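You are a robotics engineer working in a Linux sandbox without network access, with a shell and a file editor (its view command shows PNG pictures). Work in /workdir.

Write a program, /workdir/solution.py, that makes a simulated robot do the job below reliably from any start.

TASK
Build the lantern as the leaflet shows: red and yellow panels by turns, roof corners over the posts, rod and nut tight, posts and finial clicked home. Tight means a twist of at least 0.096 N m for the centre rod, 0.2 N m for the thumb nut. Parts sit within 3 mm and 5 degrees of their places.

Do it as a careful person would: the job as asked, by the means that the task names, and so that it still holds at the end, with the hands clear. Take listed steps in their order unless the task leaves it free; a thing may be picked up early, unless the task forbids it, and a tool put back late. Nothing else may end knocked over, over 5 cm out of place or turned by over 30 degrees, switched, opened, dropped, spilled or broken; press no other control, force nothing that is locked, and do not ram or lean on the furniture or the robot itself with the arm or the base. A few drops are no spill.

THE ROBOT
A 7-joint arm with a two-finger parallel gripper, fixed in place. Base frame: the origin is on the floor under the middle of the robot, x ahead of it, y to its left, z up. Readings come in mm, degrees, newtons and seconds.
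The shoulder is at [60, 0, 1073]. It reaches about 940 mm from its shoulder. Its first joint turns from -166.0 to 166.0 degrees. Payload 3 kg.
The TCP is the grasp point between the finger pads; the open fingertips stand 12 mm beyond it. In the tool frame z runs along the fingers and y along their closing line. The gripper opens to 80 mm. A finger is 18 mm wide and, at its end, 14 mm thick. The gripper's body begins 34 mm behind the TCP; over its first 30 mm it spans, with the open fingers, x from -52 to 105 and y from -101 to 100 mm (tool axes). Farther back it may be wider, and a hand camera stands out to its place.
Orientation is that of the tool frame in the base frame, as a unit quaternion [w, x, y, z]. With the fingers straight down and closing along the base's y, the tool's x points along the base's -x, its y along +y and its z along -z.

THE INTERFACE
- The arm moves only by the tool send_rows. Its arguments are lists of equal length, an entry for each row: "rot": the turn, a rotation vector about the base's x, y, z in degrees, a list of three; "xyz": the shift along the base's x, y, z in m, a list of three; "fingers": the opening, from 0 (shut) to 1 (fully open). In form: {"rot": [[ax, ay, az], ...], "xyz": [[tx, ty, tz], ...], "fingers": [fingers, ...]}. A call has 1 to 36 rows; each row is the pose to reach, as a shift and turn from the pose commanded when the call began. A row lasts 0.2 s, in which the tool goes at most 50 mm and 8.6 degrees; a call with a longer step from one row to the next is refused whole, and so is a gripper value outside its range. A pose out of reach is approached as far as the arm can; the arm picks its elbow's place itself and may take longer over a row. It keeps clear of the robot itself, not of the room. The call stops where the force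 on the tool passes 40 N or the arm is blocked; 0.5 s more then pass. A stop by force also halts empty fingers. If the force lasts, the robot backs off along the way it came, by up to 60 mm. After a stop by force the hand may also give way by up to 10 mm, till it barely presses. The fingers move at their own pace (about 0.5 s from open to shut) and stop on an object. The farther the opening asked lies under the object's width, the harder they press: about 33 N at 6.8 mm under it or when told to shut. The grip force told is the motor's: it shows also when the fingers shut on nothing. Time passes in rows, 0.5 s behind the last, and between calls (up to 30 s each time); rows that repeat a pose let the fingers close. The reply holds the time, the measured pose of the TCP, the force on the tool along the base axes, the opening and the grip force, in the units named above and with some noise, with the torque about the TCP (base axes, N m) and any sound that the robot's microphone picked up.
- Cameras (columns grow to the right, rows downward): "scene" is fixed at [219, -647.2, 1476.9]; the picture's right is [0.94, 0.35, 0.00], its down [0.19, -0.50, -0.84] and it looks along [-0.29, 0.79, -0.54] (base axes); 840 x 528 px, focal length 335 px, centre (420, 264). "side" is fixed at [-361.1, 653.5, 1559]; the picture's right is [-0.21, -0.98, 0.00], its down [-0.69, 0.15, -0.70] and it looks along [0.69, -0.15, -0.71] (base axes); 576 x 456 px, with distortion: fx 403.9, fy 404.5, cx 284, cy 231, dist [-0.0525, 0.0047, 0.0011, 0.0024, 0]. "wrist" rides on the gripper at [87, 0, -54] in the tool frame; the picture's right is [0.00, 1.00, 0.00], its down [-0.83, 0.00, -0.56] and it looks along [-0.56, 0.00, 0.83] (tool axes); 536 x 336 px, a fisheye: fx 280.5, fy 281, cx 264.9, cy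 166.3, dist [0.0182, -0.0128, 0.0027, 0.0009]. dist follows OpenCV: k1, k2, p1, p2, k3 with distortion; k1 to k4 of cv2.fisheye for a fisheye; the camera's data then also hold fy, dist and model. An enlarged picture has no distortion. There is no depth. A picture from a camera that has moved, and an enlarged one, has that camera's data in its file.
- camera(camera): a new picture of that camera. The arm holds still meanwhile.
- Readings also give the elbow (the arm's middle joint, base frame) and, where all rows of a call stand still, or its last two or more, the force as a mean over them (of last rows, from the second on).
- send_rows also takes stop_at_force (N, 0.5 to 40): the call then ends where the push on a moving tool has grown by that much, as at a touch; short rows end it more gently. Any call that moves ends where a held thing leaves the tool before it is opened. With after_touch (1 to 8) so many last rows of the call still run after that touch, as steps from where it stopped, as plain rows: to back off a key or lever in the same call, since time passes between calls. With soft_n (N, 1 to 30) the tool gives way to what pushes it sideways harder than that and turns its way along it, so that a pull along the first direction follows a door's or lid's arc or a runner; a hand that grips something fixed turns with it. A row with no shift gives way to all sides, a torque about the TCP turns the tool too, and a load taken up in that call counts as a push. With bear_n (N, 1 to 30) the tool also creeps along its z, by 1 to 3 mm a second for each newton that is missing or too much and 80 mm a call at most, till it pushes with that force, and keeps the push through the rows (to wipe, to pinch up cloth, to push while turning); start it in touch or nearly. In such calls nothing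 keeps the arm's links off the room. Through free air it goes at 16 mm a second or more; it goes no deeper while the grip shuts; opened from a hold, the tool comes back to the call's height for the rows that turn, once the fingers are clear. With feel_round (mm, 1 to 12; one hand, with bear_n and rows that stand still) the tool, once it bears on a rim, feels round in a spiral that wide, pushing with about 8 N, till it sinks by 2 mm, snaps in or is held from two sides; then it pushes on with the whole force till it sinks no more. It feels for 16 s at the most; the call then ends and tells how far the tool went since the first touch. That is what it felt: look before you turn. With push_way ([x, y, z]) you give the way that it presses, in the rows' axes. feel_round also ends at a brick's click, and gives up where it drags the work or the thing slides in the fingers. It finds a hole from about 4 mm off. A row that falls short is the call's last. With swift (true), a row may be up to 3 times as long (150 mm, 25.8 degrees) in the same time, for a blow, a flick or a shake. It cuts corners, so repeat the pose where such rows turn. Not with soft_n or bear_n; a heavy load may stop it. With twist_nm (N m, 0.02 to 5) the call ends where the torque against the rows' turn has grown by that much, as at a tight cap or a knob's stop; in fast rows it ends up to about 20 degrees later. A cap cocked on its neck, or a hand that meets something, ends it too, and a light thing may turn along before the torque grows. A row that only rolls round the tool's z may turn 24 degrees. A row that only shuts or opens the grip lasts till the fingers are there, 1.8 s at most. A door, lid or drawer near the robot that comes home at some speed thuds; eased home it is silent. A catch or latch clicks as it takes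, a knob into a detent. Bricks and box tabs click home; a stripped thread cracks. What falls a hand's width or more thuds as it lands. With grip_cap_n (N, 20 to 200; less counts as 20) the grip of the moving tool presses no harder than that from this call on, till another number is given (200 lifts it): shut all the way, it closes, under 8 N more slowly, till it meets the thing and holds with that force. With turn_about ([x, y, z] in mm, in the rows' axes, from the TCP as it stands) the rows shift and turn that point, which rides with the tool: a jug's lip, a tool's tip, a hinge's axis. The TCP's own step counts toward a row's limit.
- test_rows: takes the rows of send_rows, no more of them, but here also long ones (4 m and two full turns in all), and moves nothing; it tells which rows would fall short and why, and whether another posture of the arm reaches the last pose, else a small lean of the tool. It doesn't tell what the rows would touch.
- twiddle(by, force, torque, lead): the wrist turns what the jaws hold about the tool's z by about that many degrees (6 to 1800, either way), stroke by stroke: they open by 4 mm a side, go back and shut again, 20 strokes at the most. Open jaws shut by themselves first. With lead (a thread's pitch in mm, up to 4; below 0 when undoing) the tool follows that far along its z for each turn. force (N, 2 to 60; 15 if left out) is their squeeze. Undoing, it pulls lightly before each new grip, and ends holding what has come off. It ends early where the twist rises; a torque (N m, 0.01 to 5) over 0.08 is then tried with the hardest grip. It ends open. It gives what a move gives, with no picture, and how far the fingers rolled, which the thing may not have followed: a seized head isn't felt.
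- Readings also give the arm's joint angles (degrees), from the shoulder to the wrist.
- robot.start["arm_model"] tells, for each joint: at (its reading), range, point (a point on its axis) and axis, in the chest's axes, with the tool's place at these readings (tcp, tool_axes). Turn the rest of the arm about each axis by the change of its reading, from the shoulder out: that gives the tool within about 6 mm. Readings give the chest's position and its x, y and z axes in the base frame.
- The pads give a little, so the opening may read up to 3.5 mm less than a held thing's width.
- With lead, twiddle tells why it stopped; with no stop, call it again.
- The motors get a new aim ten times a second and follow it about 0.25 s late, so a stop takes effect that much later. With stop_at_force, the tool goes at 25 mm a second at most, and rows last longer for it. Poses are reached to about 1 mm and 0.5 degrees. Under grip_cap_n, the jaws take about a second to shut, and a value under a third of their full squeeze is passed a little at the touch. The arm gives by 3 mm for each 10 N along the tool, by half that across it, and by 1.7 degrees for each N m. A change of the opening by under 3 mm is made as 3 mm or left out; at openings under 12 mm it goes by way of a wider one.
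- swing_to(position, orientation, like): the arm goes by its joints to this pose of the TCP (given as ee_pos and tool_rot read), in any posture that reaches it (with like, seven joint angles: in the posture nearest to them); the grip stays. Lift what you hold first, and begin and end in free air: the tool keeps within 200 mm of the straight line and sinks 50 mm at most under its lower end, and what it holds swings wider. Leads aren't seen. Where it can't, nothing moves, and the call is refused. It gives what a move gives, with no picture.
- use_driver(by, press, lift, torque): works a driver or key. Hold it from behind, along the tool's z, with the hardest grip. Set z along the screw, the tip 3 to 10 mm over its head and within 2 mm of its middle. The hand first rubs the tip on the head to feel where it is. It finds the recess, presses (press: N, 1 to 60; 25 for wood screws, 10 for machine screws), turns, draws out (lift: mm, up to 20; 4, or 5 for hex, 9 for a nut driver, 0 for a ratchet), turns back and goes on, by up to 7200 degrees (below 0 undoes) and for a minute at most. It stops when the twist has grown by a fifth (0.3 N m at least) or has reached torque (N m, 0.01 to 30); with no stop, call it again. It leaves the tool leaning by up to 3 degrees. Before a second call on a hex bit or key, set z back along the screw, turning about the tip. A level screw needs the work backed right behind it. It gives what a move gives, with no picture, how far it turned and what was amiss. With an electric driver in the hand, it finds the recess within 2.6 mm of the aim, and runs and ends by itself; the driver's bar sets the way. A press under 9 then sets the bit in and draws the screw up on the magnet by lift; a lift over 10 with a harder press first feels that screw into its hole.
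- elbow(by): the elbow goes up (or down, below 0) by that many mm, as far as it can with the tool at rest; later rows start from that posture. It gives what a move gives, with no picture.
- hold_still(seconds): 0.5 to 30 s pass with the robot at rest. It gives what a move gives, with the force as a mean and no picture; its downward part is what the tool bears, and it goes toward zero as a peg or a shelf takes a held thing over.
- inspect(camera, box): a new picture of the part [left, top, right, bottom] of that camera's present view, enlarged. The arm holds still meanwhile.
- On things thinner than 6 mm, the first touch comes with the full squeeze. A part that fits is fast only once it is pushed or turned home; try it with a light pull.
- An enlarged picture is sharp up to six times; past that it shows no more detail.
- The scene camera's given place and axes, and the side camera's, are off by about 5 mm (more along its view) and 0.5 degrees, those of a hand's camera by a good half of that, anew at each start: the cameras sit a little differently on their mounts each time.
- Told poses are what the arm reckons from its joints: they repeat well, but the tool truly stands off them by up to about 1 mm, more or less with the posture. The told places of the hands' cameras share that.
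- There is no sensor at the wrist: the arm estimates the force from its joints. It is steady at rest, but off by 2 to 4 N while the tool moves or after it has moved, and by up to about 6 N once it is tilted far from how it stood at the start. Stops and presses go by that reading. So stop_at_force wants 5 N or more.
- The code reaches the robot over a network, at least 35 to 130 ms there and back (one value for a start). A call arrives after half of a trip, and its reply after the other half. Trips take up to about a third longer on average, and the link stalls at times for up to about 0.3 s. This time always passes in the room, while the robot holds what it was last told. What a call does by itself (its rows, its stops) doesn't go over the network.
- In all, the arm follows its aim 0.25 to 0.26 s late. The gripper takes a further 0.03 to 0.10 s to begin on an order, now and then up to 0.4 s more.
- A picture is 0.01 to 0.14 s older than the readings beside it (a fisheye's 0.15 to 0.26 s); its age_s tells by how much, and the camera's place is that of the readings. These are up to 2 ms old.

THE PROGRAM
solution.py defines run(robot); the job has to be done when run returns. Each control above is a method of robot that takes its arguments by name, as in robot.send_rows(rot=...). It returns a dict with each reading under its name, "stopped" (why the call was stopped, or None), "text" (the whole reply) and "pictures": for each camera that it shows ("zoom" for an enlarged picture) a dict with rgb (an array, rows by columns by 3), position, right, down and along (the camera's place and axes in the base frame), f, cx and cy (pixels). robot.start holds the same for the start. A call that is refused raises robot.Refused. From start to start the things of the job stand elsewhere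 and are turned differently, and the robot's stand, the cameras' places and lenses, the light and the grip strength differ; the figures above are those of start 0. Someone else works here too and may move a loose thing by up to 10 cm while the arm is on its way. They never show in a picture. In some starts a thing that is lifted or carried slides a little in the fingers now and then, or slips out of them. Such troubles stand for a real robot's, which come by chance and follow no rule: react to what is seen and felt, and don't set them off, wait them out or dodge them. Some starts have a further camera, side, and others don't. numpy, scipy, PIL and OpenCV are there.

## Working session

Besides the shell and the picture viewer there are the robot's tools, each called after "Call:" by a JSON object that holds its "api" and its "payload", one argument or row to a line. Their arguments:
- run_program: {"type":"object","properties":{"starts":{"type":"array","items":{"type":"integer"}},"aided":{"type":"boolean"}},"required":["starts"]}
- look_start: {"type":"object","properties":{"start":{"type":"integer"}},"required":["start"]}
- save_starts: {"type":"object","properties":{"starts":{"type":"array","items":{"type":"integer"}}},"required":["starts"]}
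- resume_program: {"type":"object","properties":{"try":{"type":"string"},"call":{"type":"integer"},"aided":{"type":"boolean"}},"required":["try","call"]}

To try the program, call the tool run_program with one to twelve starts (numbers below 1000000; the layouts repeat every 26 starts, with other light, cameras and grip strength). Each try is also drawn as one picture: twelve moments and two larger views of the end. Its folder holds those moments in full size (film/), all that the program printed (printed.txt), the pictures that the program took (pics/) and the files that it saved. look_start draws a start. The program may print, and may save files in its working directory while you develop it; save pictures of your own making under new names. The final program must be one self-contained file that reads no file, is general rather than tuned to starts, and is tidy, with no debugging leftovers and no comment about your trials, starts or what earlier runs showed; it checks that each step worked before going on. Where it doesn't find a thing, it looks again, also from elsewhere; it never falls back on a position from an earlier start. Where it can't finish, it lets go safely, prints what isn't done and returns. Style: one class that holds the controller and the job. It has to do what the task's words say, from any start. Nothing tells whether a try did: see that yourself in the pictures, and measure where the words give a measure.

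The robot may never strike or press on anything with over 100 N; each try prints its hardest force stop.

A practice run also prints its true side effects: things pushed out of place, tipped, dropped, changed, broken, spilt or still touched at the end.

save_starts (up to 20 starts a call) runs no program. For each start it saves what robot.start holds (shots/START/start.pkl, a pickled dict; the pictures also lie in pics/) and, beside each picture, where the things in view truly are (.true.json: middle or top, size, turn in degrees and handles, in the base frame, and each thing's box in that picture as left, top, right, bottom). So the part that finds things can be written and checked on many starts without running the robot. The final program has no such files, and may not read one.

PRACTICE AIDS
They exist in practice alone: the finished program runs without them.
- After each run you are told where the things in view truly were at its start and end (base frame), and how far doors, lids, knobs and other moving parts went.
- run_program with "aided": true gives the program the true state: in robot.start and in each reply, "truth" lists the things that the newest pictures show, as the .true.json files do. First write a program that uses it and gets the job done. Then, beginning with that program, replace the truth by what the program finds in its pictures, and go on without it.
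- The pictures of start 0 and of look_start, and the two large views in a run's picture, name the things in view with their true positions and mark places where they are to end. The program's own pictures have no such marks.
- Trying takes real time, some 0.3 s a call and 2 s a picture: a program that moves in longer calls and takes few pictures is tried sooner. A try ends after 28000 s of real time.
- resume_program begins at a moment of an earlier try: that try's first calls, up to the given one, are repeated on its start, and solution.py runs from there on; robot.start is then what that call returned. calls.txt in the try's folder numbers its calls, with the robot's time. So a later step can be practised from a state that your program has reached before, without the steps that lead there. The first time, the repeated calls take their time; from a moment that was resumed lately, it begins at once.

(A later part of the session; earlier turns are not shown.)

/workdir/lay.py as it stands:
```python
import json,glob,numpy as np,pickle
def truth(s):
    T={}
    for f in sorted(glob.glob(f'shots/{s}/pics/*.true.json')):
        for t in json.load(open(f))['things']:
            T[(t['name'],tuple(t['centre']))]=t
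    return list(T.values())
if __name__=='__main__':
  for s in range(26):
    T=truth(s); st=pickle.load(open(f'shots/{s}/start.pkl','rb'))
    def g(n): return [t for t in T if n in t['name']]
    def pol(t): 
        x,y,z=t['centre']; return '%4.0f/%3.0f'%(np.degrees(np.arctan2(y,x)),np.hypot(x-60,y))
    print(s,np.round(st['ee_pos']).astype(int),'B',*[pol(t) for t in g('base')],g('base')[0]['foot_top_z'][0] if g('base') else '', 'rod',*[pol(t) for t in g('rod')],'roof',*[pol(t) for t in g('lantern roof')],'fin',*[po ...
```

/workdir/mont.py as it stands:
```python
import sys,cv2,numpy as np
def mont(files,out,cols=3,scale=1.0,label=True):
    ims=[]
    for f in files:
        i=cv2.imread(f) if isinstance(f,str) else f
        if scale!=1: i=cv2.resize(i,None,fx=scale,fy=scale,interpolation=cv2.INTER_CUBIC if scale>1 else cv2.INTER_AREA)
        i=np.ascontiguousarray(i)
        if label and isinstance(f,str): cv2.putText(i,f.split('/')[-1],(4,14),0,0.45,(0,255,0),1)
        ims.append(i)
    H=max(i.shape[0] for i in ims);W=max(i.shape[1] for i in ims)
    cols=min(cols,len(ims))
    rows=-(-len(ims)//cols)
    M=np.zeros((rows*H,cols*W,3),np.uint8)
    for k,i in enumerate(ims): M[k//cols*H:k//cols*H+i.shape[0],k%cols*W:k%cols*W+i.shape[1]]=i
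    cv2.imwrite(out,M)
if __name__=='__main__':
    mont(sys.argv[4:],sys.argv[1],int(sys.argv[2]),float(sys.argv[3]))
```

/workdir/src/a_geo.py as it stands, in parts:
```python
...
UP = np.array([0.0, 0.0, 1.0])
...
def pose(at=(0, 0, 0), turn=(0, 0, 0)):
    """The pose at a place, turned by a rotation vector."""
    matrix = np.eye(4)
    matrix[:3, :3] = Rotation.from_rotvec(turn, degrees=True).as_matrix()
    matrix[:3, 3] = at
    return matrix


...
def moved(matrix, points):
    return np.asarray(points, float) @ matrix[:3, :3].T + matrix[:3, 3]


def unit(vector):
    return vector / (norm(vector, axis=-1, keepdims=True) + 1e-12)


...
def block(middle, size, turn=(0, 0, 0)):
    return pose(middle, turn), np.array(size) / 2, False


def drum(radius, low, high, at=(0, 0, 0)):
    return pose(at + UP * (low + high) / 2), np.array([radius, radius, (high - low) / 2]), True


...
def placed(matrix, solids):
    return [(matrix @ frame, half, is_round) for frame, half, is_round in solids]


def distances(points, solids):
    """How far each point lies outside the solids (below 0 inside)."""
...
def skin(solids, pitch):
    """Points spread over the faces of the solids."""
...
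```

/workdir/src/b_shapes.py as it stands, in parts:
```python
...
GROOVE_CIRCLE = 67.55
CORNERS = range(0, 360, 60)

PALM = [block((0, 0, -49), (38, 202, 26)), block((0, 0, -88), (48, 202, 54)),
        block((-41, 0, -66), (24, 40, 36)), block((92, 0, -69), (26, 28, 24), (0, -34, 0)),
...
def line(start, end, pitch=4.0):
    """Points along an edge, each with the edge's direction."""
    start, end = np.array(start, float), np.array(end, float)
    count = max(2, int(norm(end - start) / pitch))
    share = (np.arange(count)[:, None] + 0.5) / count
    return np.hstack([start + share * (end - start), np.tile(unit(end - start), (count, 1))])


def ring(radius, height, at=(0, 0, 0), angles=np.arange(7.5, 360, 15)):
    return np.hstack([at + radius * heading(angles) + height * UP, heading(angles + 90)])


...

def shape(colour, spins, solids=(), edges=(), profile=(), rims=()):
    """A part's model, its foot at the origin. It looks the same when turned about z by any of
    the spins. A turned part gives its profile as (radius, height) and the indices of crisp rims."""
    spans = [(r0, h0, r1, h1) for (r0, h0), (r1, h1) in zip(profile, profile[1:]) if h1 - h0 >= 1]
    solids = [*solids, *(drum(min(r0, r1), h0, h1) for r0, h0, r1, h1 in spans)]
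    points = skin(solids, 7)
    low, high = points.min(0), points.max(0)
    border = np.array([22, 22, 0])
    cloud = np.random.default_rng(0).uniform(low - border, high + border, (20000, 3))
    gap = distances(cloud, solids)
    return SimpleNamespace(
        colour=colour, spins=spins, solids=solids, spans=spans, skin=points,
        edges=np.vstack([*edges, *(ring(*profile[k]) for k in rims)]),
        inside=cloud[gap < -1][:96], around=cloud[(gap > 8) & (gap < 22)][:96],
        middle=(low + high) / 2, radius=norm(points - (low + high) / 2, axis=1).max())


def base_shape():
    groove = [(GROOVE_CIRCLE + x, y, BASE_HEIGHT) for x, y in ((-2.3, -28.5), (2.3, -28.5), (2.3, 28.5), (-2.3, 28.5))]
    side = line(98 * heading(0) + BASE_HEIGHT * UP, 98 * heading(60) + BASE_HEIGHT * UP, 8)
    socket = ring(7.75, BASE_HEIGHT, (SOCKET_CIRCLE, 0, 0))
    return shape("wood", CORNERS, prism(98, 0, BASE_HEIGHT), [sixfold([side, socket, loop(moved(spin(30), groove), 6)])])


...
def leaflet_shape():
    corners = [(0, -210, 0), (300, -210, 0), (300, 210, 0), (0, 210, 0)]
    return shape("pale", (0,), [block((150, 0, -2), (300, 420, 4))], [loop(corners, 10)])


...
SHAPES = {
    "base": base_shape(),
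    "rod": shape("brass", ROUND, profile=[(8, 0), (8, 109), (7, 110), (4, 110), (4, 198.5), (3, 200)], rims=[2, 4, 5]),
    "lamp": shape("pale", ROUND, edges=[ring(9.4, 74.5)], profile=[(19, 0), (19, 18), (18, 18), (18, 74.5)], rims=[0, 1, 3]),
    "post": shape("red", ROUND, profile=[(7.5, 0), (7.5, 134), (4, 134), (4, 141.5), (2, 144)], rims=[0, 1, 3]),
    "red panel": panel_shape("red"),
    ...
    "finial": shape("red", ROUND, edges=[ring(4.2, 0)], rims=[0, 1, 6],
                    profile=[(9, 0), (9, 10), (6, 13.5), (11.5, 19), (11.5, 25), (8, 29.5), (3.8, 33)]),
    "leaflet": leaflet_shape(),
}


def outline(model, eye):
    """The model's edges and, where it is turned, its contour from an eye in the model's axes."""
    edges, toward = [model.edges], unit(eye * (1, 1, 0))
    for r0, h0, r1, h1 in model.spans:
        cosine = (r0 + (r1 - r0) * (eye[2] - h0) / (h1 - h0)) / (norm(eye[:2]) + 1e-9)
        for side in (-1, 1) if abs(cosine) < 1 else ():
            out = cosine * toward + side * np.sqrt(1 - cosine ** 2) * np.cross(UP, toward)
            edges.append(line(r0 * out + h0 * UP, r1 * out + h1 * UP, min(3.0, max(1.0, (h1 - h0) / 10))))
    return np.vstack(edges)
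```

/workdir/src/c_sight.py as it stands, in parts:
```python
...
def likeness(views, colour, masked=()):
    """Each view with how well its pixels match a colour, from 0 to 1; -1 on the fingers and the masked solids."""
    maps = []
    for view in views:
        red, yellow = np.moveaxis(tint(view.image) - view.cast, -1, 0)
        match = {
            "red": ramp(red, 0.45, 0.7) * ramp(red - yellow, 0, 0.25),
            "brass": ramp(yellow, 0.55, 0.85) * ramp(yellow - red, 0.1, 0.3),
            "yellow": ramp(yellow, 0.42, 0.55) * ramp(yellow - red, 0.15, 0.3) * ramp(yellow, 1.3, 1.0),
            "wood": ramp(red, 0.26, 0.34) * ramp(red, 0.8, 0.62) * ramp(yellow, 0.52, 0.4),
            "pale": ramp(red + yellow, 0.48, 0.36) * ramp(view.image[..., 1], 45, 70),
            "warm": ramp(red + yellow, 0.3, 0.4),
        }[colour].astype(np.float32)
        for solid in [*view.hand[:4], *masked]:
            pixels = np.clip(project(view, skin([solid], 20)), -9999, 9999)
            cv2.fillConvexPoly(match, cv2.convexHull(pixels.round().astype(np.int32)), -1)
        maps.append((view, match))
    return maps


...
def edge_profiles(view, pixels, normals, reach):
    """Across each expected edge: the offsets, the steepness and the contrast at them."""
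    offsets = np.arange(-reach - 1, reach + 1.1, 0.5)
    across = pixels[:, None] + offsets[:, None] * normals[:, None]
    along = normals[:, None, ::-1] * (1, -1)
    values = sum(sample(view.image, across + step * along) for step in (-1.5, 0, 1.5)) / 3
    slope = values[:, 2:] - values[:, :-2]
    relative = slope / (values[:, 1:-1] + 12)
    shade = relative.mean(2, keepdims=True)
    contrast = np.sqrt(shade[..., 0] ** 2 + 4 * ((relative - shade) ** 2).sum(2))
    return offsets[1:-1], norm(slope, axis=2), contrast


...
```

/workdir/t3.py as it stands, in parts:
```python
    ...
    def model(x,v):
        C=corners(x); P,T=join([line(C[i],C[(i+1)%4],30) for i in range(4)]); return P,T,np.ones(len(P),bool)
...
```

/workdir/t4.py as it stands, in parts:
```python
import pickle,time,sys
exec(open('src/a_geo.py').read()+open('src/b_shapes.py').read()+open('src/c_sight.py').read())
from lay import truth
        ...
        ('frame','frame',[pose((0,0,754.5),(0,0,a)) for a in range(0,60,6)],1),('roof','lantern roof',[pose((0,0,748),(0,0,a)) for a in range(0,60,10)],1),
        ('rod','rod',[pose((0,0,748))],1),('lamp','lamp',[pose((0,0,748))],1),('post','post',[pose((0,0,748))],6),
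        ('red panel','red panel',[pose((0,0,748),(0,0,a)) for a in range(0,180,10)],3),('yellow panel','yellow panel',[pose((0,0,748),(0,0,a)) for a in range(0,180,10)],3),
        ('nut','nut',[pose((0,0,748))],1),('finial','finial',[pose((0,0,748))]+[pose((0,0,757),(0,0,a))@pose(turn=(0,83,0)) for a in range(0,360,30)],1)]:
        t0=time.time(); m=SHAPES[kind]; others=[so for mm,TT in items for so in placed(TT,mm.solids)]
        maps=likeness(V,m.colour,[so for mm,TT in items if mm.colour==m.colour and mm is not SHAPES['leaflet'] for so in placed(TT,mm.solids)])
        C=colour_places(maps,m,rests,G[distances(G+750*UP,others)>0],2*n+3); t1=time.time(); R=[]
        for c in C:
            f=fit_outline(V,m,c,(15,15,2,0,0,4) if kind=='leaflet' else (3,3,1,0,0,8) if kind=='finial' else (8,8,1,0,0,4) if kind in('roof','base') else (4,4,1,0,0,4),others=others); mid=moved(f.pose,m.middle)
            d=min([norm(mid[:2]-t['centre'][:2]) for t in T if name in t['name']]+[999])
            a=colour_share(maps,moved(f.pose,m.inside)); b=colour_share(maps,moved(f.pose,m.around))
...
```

View /workdir/v/a.png

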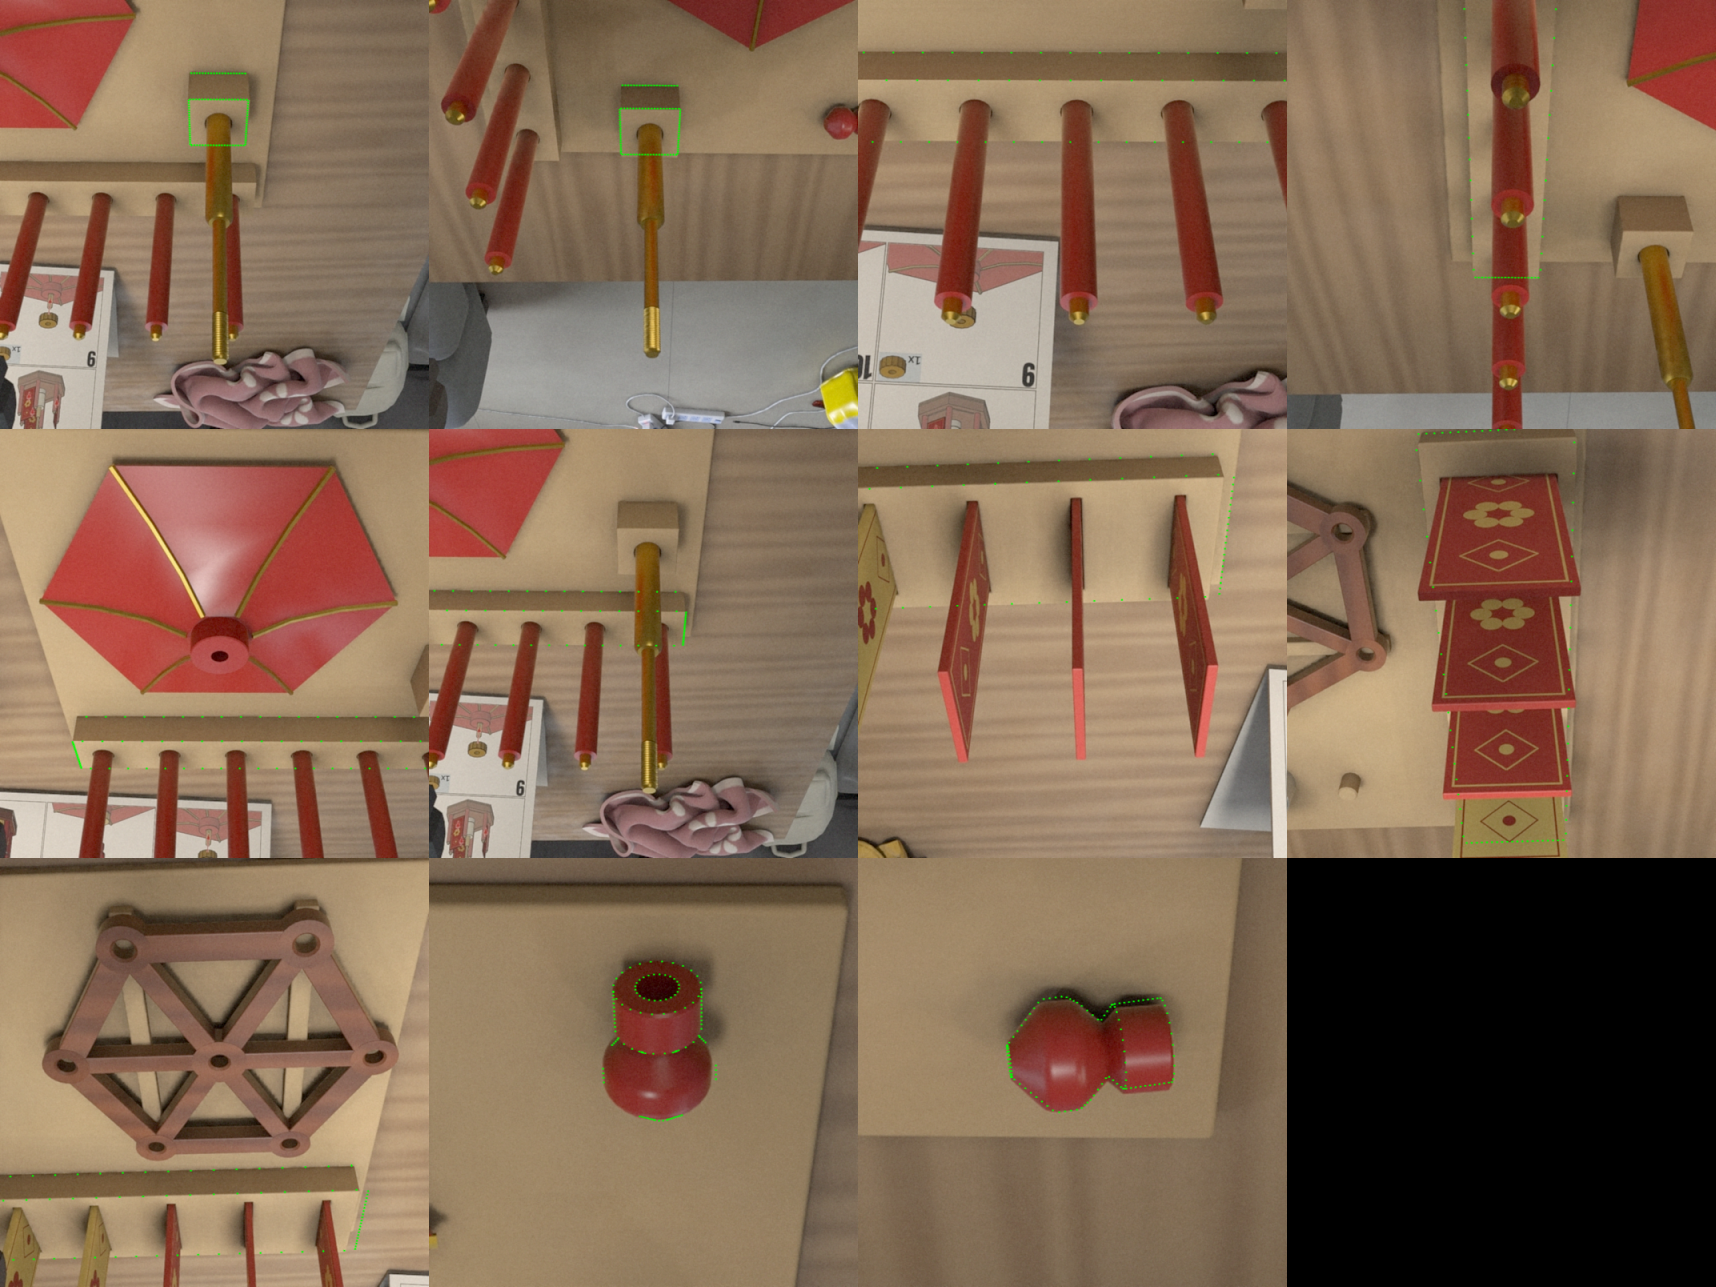

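```bash
cd /workdir && python3 - <<'E'
import pickle,numpy as np
from scipy.spatial.transform import Rotation as R
np.set_printoptions(precision=3,suppress=True)
L=pickle.load(open('runs/006_start0/log.pkl','rb'))
for e in L[6:30:3]:
    p=e['pic']; q=e['o']['tool_rot']; T=R.from_quat([*q[1:],q[0]]); C=R.from_matrix(np.stack([p['right'],p['down'],p['along']],1))
    print(e['kind'],q,(T.inv()*C).as_euler('zyx',degrees=True),T.inv().apply(np.array(p['position'])-e['o']['ee_pos']),p['right'])
for s in range(0,26,4):
    st=pickle.load(open(f'shots/{s}/start.pkl','rb')); p=st['pictures']['wrist']; q=st['tool_rot']; T=R.from_quat([*q[1:],q[0]]); C=R.from_matrix(np.stack([p['right'],p['down'],p['along']],1))
    print(s,q,(T.inv()*C).as_euler('zyx',degrees=True),T.inv().apply(np.array(p['position'])-st['ee_pos']),p['f'],p['cx'],p['rgb'].shape,st['chest position'])
print(st.keys())
E
grep -h -i -o "sound[^|]*" runs/*/printed.txt | sort | uniq -c | head; grep -h "^stopped\|short" runs/*/printed.txt | cut -c1-200 | sort | uniq -c | sort -rn | head -12
```

```text
wrist [-0.001, 0.381, 0.925, -0.001] [ 90.08  -34.124   0.107] [ 86.896  -0.929 -54.403] [ 0.705  0.709 -0.004]
zoom [-0.001, -0.384, 0.923, 0.002] [ 90.07  -34.211   0.035] [ 87.699   0.09  -54.073] [-0.709  0.706  0.004]
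wrist [0.0, 0.923, 0.384, 0.002] [ 90.136 -34.306   0.051] [ 86.256   0.139 -54.182] [ 0.708 -0.706  0.002]
zoom [-0.2, -0.374, 0.902, -0.085] [ 90.032 -34.151  -0.075] [ 88.256  -0.515 -53.411] [-0.707  0.707 -0.003]
wrist [0.08, -0.381, 0.92, 0.034] [ 89.979 -34.111  -0.059] [ 87.693  -0.363 -54.113] [-0.707  0.707  0.002]
zoom [0.0, 0.384, 0.923, -0.002] [ 90.034 -34.134   0.025] [ 86.676  -1.107 -54.43 ] [ 0.71   0.705 -0.004]
wrist [-0.002, 0.383, 0.924, 0.001] [ 90.03  -34.255   0.095] [ 86.581  -0.662 -54.315] [ 0.708  0.707 -0.001]
zoom [0.081, -0.383, 0.92, 0.033] [ 90.095 -34.209   0.059] [ 87.887  -0.285 -54.441] [-0.709  0.706 -0.001]
0 [0.0, 0.0, 1.0, 0.0] [ 89.979 -34.164   0.034] [ 87.6  -1.  -54. ] 280.5 264.9 (336, 536, 3) [-0.0, -0.0, 1073.0]
4 [0.0, -0.001, 1.0, 0.001] [ 90.065 -34.138   0.066] [ 86.797   1.585 -55.497] 280.5 264.9 (336, 536, 3) [-0.3, -0.1, 1073.0]
8 [0.0, 0.0, 1.0, 0.0] [ 90.055 -34.237   0.005] [ 86.6  -1.  -54.9] 280.5 264.9 (336, 536, 3) [0.1, -0.0, 1072.9]
12 [0.0, 0.0, 1.0, 0.0] [ 90.02  -34.18   -0.031] [ 87.    1.2 -55. ] 280.5 264.9 (336, 536, 3) [0.0, 0.0, 1073.0]
16 [0.0, 0.001, 1.0, 0.0] [ 89.905 -34.257  -0.078] [ 84.9    0.03 -54.7 ] 280.5 264.9 (336, 536, 3) [-0.0, 0.2, 1073.0]
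20 [0.001, 0.0, 1.0, 0.001] [ 89.916 -34.114   0.067] [ 85.59   -0.79  -54.973] 280.5 264.9 (336, 536, 3) [-0.1, 0.0, 1073.0]
24 [0.0, -0.001, 1.0, 0.0] [ 90.047 -34.208   0.035] [ 84.998   1.17  -54.8  ] 280.5 264.9 (336, 536, 3) [-0.2, -0.0, 1073.3]
dict_keys(['stopped', 'text', 't', 'ee_pos', 'tool_rot', 'ft_force', 'torque', 'gripper_width', 'grip_force', 'joint angles', 'elbow', 'chest position', 'chest axes', 'pictures', 'arm_model'])
      1 {'stopped': None, 'text': 'would fall short: row 2 (row 2: the arm is stretched; short by 242.0 mm and 0.0 degrees; no clear posture reaches the last pose from here)', 'would fall short': 'row 2 (row 
```

```bash
cd /workdir && python3 - <<'E'
s=open('src/b_shapes.py').read()
a=s.index('def shape('); b=s.index('def base_shape')
s=s[:a]+'''def shape(colour, spins, solids=(), edges=(), profile=(), rims=(), rack=()):
    """A part's model, its foot at the origin. It looks the same when turned about z by any of
    the spins. A turned part gives its profile as (radius, height) and the indices of crisp rims."""
    spans = [(r0, h0, r1, h1, np.zeros(3)) for (r0, h0), (r1, h1) in zip(profile, profile[1:]) if h1 - h0 >= 1]
    solids = [*solids, *(drum(min(r0, r1), h0, h1) for r0, h0, r1, h1, _ in spans)]
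    points = skin(solids, 7)
    low, high = points.min(0), points.max(0)
    border = np.array([22, 22, 0])
    cloud = np.random.default_rng(0).uniform(low - border, high + border, (20000, 3))
    cloud = cloud[distances(cloud, rack) > 0]
    beside = distances(cloud * (1, 1, 0), solids)
    return SimpleNamespace(
        colour=colour, spins=spins, solids=solids, spans=spans, skin=points, rack=rack,
        edges=np.vstack([*edges, *(ring(*profile[k]) for k in rims)]),
        inside=cloud[distances(cloud, solids) < -1][:96], around=cloud[(beside > 8) & (beside < 22)][:96],
        middle=(low + high) / 2, radius=norm(points - (low + high) / 2, axis=1).max())


def row_shape(part, colour, rack):
    """Six of a part, standing in a rack that runs along y."""
    solids = [solid for place in ROW for solid in placed(pose(place), part.solids)]
    row = shape(colour, (0, 180), solids, [part.edges + (*place, 0, 0, 0) for place in ROW], rack=[rack])
    row.spans = [(*span[:4], place) for span in part.spans for place in ROW]
    return row


'''+s[b:]
s=s.replace('CORNERS = range(0, 360, 60)\n','CORNERS = range(0, 360, 60)\nROW = np.array([(0, y, 0) for y in range(-125, 126, 50)], float)\n')
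s=s.replace('''rims=[2, 4, 5]),''','''rims=[2, 4, 5],
                 rack=[block(14 * UP, (44, 44, 28))]),''')
s=s.replace('''[(9, 0), (9, 10), (6, 13.5), (11.5, 19), (11.5, 25), (8, 29.5), (3.8, 33)]''','''[(9, 0), (9, 10), (6, 13), (10, 17), (11.5, 22), (9.8, 26.5), (3.5, 33)]''')
s=s.replace('''    "leaflet": leaflet_shape(),
}
''','''    "leaflet": leaflet_shape(),
}
SHAPES["post row"] = row_shape(SHAPES["post"], "red", block(10.5 * UP, (40, 290, 21)))
SHAPES["panel row"] = row_shape(SHAPES["red panel"], "red or yellow", block(10 * UP, (76, 290, 20)))
''')
a=s.index('    edges, toward =')
s=s[:a]+'''    edges = [model.edges]
    for r0, h0, r1, h1, foot in model.spans:
        toward = (eye - foot) * (1, 1, 0)
        cosine = (r0 + (r1 - r0) * (eye[2] - h0) / (h1 - h0)) / (norm(toward) + 1e-9)
        for side in (-1, 1) if abs(cosine) < 1 else ():
            out = unit(cosine * toward + side * np.sqrt(1 - cosine ** 2) * np.cross(UP, toward))
            edges.append(line(foot + r0 * out + h0 * UP, foot + r1 * out + h1 * UP, np.clip((h1 - h0) / 10, 0.7, 3)))
    return np.vstack(edges)


'''
open('src/b_shapes.py','w').write(s)
s=open('src/c_sight.py').read()
s=s.replace('''        match = {
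''','''        matches = {
''').replace('''        }[colour].astype(np.float32)
''','''        }
        match = np.max([matches[name] for name in colour.split(" or ")], 0).astype(np.float32)
''').replace("np.sqrt(shade[..., 0] ** 2 + 4 * ((relative - shade) ** 2).sum(2))","np.sqrt(0.6 * shade[..., 0] ** 2 + 6 * ((relative - shade) ** 2).sum(2))")
open('src/c_sight.py','w').write(s)
s=open('t4.py').read()
s=s.replace("('post','post',[pose((0,0,748))],6)","('post row','post',[pose((0,0,748),(0,0,a)) for a in az+np.arange(-40,41,2.5)],1)")
s=s.replace("('red panel','red panel',[pose((0,0,748),(0,0,a)) for a in range(0,180,10)],3),('yellow panel','yellow panel',[pose((0,0,748),(0,0,a)) for a in range(0,180,10)],3),","('panel row','panel',[pose((0,0,748),(0,0,a)) for a in az+np.arange(-40,41,2.5)],1),")
s=s.replace("others=others); mid=moved(f.pose,m.middle)","others=others+placed(c,m.rack)); mid=moved(f.pose,m.middle)")
s=s.replace("d=min([norm(mid[:2]-t['centre'][:2]) for t in T if name in t['name']]+[999])","d=max([norm((moved(f.pose,ROW)-t['centre'])[:,:2],axis=1).min() for t in T if name in t['name']]) if 'row' in kind else min([norm(mid[:2]-t['centre'][:2]) for t in T if name in t['name']]+[999])")
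s=s.replace("if mm.colour==m.colour and","if mm.colour in m.colour or m.colour in mm.colour if").replace("if mm is not","if mm is not")
open('t4.py','w').write(s)
E
python3 t4.py 20 13 0 1 2 6 11 19 23 | awk '{ if ($1 ~ /^[0-9]/) printf "\n%s: ", $1; else printf "%s; ", $0 }' | sed 's/  */ /g'
```

```text
20: base 1.1 0.5 0:0.75(0.92) | 16:0.34(0.44); leaflet 2.3 0.4 999:0.81(0.97) | 999:0.53(0.73); frame 1.8 0.8 1:0.79(0.88) | 79:0.26(0.53); roof 1.2 0.5 1:0.83(0.96); rod 0.3 0.5 2:0.80(0.88) | 834:0.23(0.48); lamp 0.3 0.4 3:0.78(0.97) | 17:0.48(0.60); post row 6.3 2.4 1:0.74(0.88) | 1:0.61(0.76); panel row 6.2 1.9 1:0.54(0.79) | 49:0.43(0.71); nut 0.4 0.6 1:0.94(0.94) | 999:0.21(0.33); finial 3.0 0.5 1:0.82(0.88) | 612:0.00(0.00); 
13: base 1.1 0.4 0:0.79(0.90) | 21:0.35(0.42); leaflet 2.4 0.2 999:0.78(0.97) | 999:0.48(0.66); frame 1.8 0.6 1:0.78(0.93) | 78:0.20(0.49); roof 1.1 0.5 1:0.75(0.91); rod 0.3 0.4 2:0.67(0.80) | 16:0.31(0.50); lamp 0.3 0.4 0:0.73(0.87) | 297:0.29(0.45); post row 6.1 2.0 2:0.63(0.79) | 2:0.53(0.72); panel row 6.0 1.7 1:0.63(0.77) | 50:0.48(0.69); nut 0.5 0.4 0:0.93(0.94); finial 2.7 0.5 6:0.60(0.75) | 611:0.50(0.67); 
0: base 1.1 0.4 0:0.79(0.90) | 262:0.17(0.45); leaflet 2.3 0.3 999:0.81(0.98) | 999:0.41(0.55); frame 1.6 0.6 1:0.79(0.85) | 77:0.21(0.46); roof 1.1 0.5 1:0.79(0.93); rod 0.3 0.4 2:0.67(0.85) | 15:0.34(0.55); lamp 0.3 0.5 1:0.76(0.90) | 452:0.35(0.53); post row 6.2 2.6 1:0.71(0.88) | 1:0.62(0.82); panel row 5.9 1.9 1:0.56(0.77) | 51:0.44(0.68); nut 0.4 0.3 1:0.92(0.95) | 267:0.00(0.00); finial 2.5 0.4 2:0.79(0.87) | 584:0.48(0.62); 
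1: base 1.1 0.4 0:0.78(0.91) | 261:0.20(0.48); leaflet 2.5 0.2 999:0.82(0.99) | 999:0.42(0.59); frame 2.2 0.8 1:0.81(0.90) | 79:0.19(0.41); roof 1.1 0.4 0:0.81(0.96) | 41:0.38(0.51); rod 0.3 0.8 3:0.80(0.93) | 17:0.36(0.54); lamp 0.4 0.6 2:0.79(0.98) | 336:0.33(0.58); post row 6.2 1.8 1:0.75(0.89) | 1:0.66(0.82); panel row 6.1 2.3 1:0.55(0.78) | 51:0.43(0.67); nut 0.5 0.4 2:0.89(0.92); finial 2.6 0.3 0:0.80(0.87) | 589:0.00(0.00); 
2: base 1.2 0.5 0:0.79(0.90) | 241:0.22(0.47); leaflet 2.4 0.2 999:0.77(0.98) | 999:0.35(0.50); frame 1.8 0.6 2:0.78(0.87) | 78:0.19(0.42); roof 1.2 0.5 1:0.83(0.95); rod 0.3 0.4 2:0.72(0.87) | 25:0.21(0.42); lamp 0.4 0.4 2:0.76(0.91) | 15:0.29(0.40); post row 6.3 2.1 1:0.71(0.88) | 1:0.58(0.80); panel row 6.2 1.7 1:0.54(0.77) | 49:0.44(0.67); nut 0.4 0.6 2:0.91(0.93); finial 2.7 0.6 1:0.79(0.92) | 641:0.44(0.58); 
6: base 1.6 0.6 0:0.77(0.88) | 20:0.33(0.41); leaflet 3.4 0.3 999:0.74(0.98) | 999:0.37(0.52); frame 2.5 0.9 1:0.80(0.82) | 20:0.19(0.38); roof 1.5 0.5 1:0.78(0.92); rod 0.3 0.5 1:0.74(0.91) | 18:0.27(0.52); lamp 0.4 0.5 1:0.75(0.93) | 338:0.30(0.51); post row 8.1 2.5 1:0.69(0.88) | 1:0.64(0.84); panel row 8.1 2.4 2:0.51(0.76) | 50:0.41(0.67); nut 0.5 0.5 1:0.76(0.83); finial 3.2 0.6 1:0.83(0.92) | 601:0.43(0.57); 
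11: base 1.6 0.8 0:0.77(0.92) | 278:0.23(0.45); leaflet 3.5 0.4 999:0.72(0.99) | 999:0.36(0.51); frame 2.7 0.8 2:0.85(0.88) | 79:0.19(0.47); roof 1.6 0.6 1:0.80(0.95); rod 0.4 0.5 1:0.75(0.87) | 21:0.25(0.46); lamp 0.4 0.6 3:0.74(0.92) | 453:0.21(0.28); post row 7.6 2.5 2:0.74(0.88) | 2:0.63(0.80); panel row 7.8 2.0 1:0.53(0.76) | 50:0.42(0.67); nut 0.5 0.5 1:0.88(0.92); finial 3.2 0.7 2:0.72(0.84) | 657:0.48(0.64); 
19: base 1.2 0.4 0:0.80(0.91) | 249:0.22(0.44); leaflet 2.4 0.2 999:0.70(0.99) | 999:0.46(0.68); frame 1.9 0.7 1:0.84(0.86) | 79:0.18(0.39); roof 1.2 0.4 1:0.80(0.94) | 41:0.34(0.47); rod 0.3 0.4 3:0.76(0.93) | 16:0.34(0.52); lamp 0.3 0.4 3:0.67(0.92) | 333:0.28(0.39); post row 6.0 1.7 1:0.72(0.87) | 1:0.61(0.80); panel row 5.8 1.9 2:0.53(0.77) | 51:0.39(0.66); nut 0.4 0.4 1:0.84(0.91); finial 2.4 0.4 2:0.58(0.73) | 728:0.00(0.00); 
23: base 1.2 0.5 0:0.73(0.90) | 23:0.30(0.40); leaflet 2.5 0.2 999:0.85(1.00) | 999:0.11(0.15); frame 1.8 0.8 1:0.77(0.87) | 78:0.21(0.44); roof 1.2 0.4 0:0.81(0.97) | 42:0.37(0.49); rod 0.3 0.4 1:0.75(0.84) | 24:0.30(0.58); lamp 0.3 0.4 1:0.66(0.94) | 340:0.23(0.38); post row 5.6 2.1 1:0.73(0.87) | 1:0.61(0.77); panel row 6.3 2.4 2:0.55(0.78) | 49:0.42(0.67); nut 0.4 0.6 0:0.80(0.83); finial 2.6 0.6 1:0.82(0.90) | 625:0.41(0.55); 
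```

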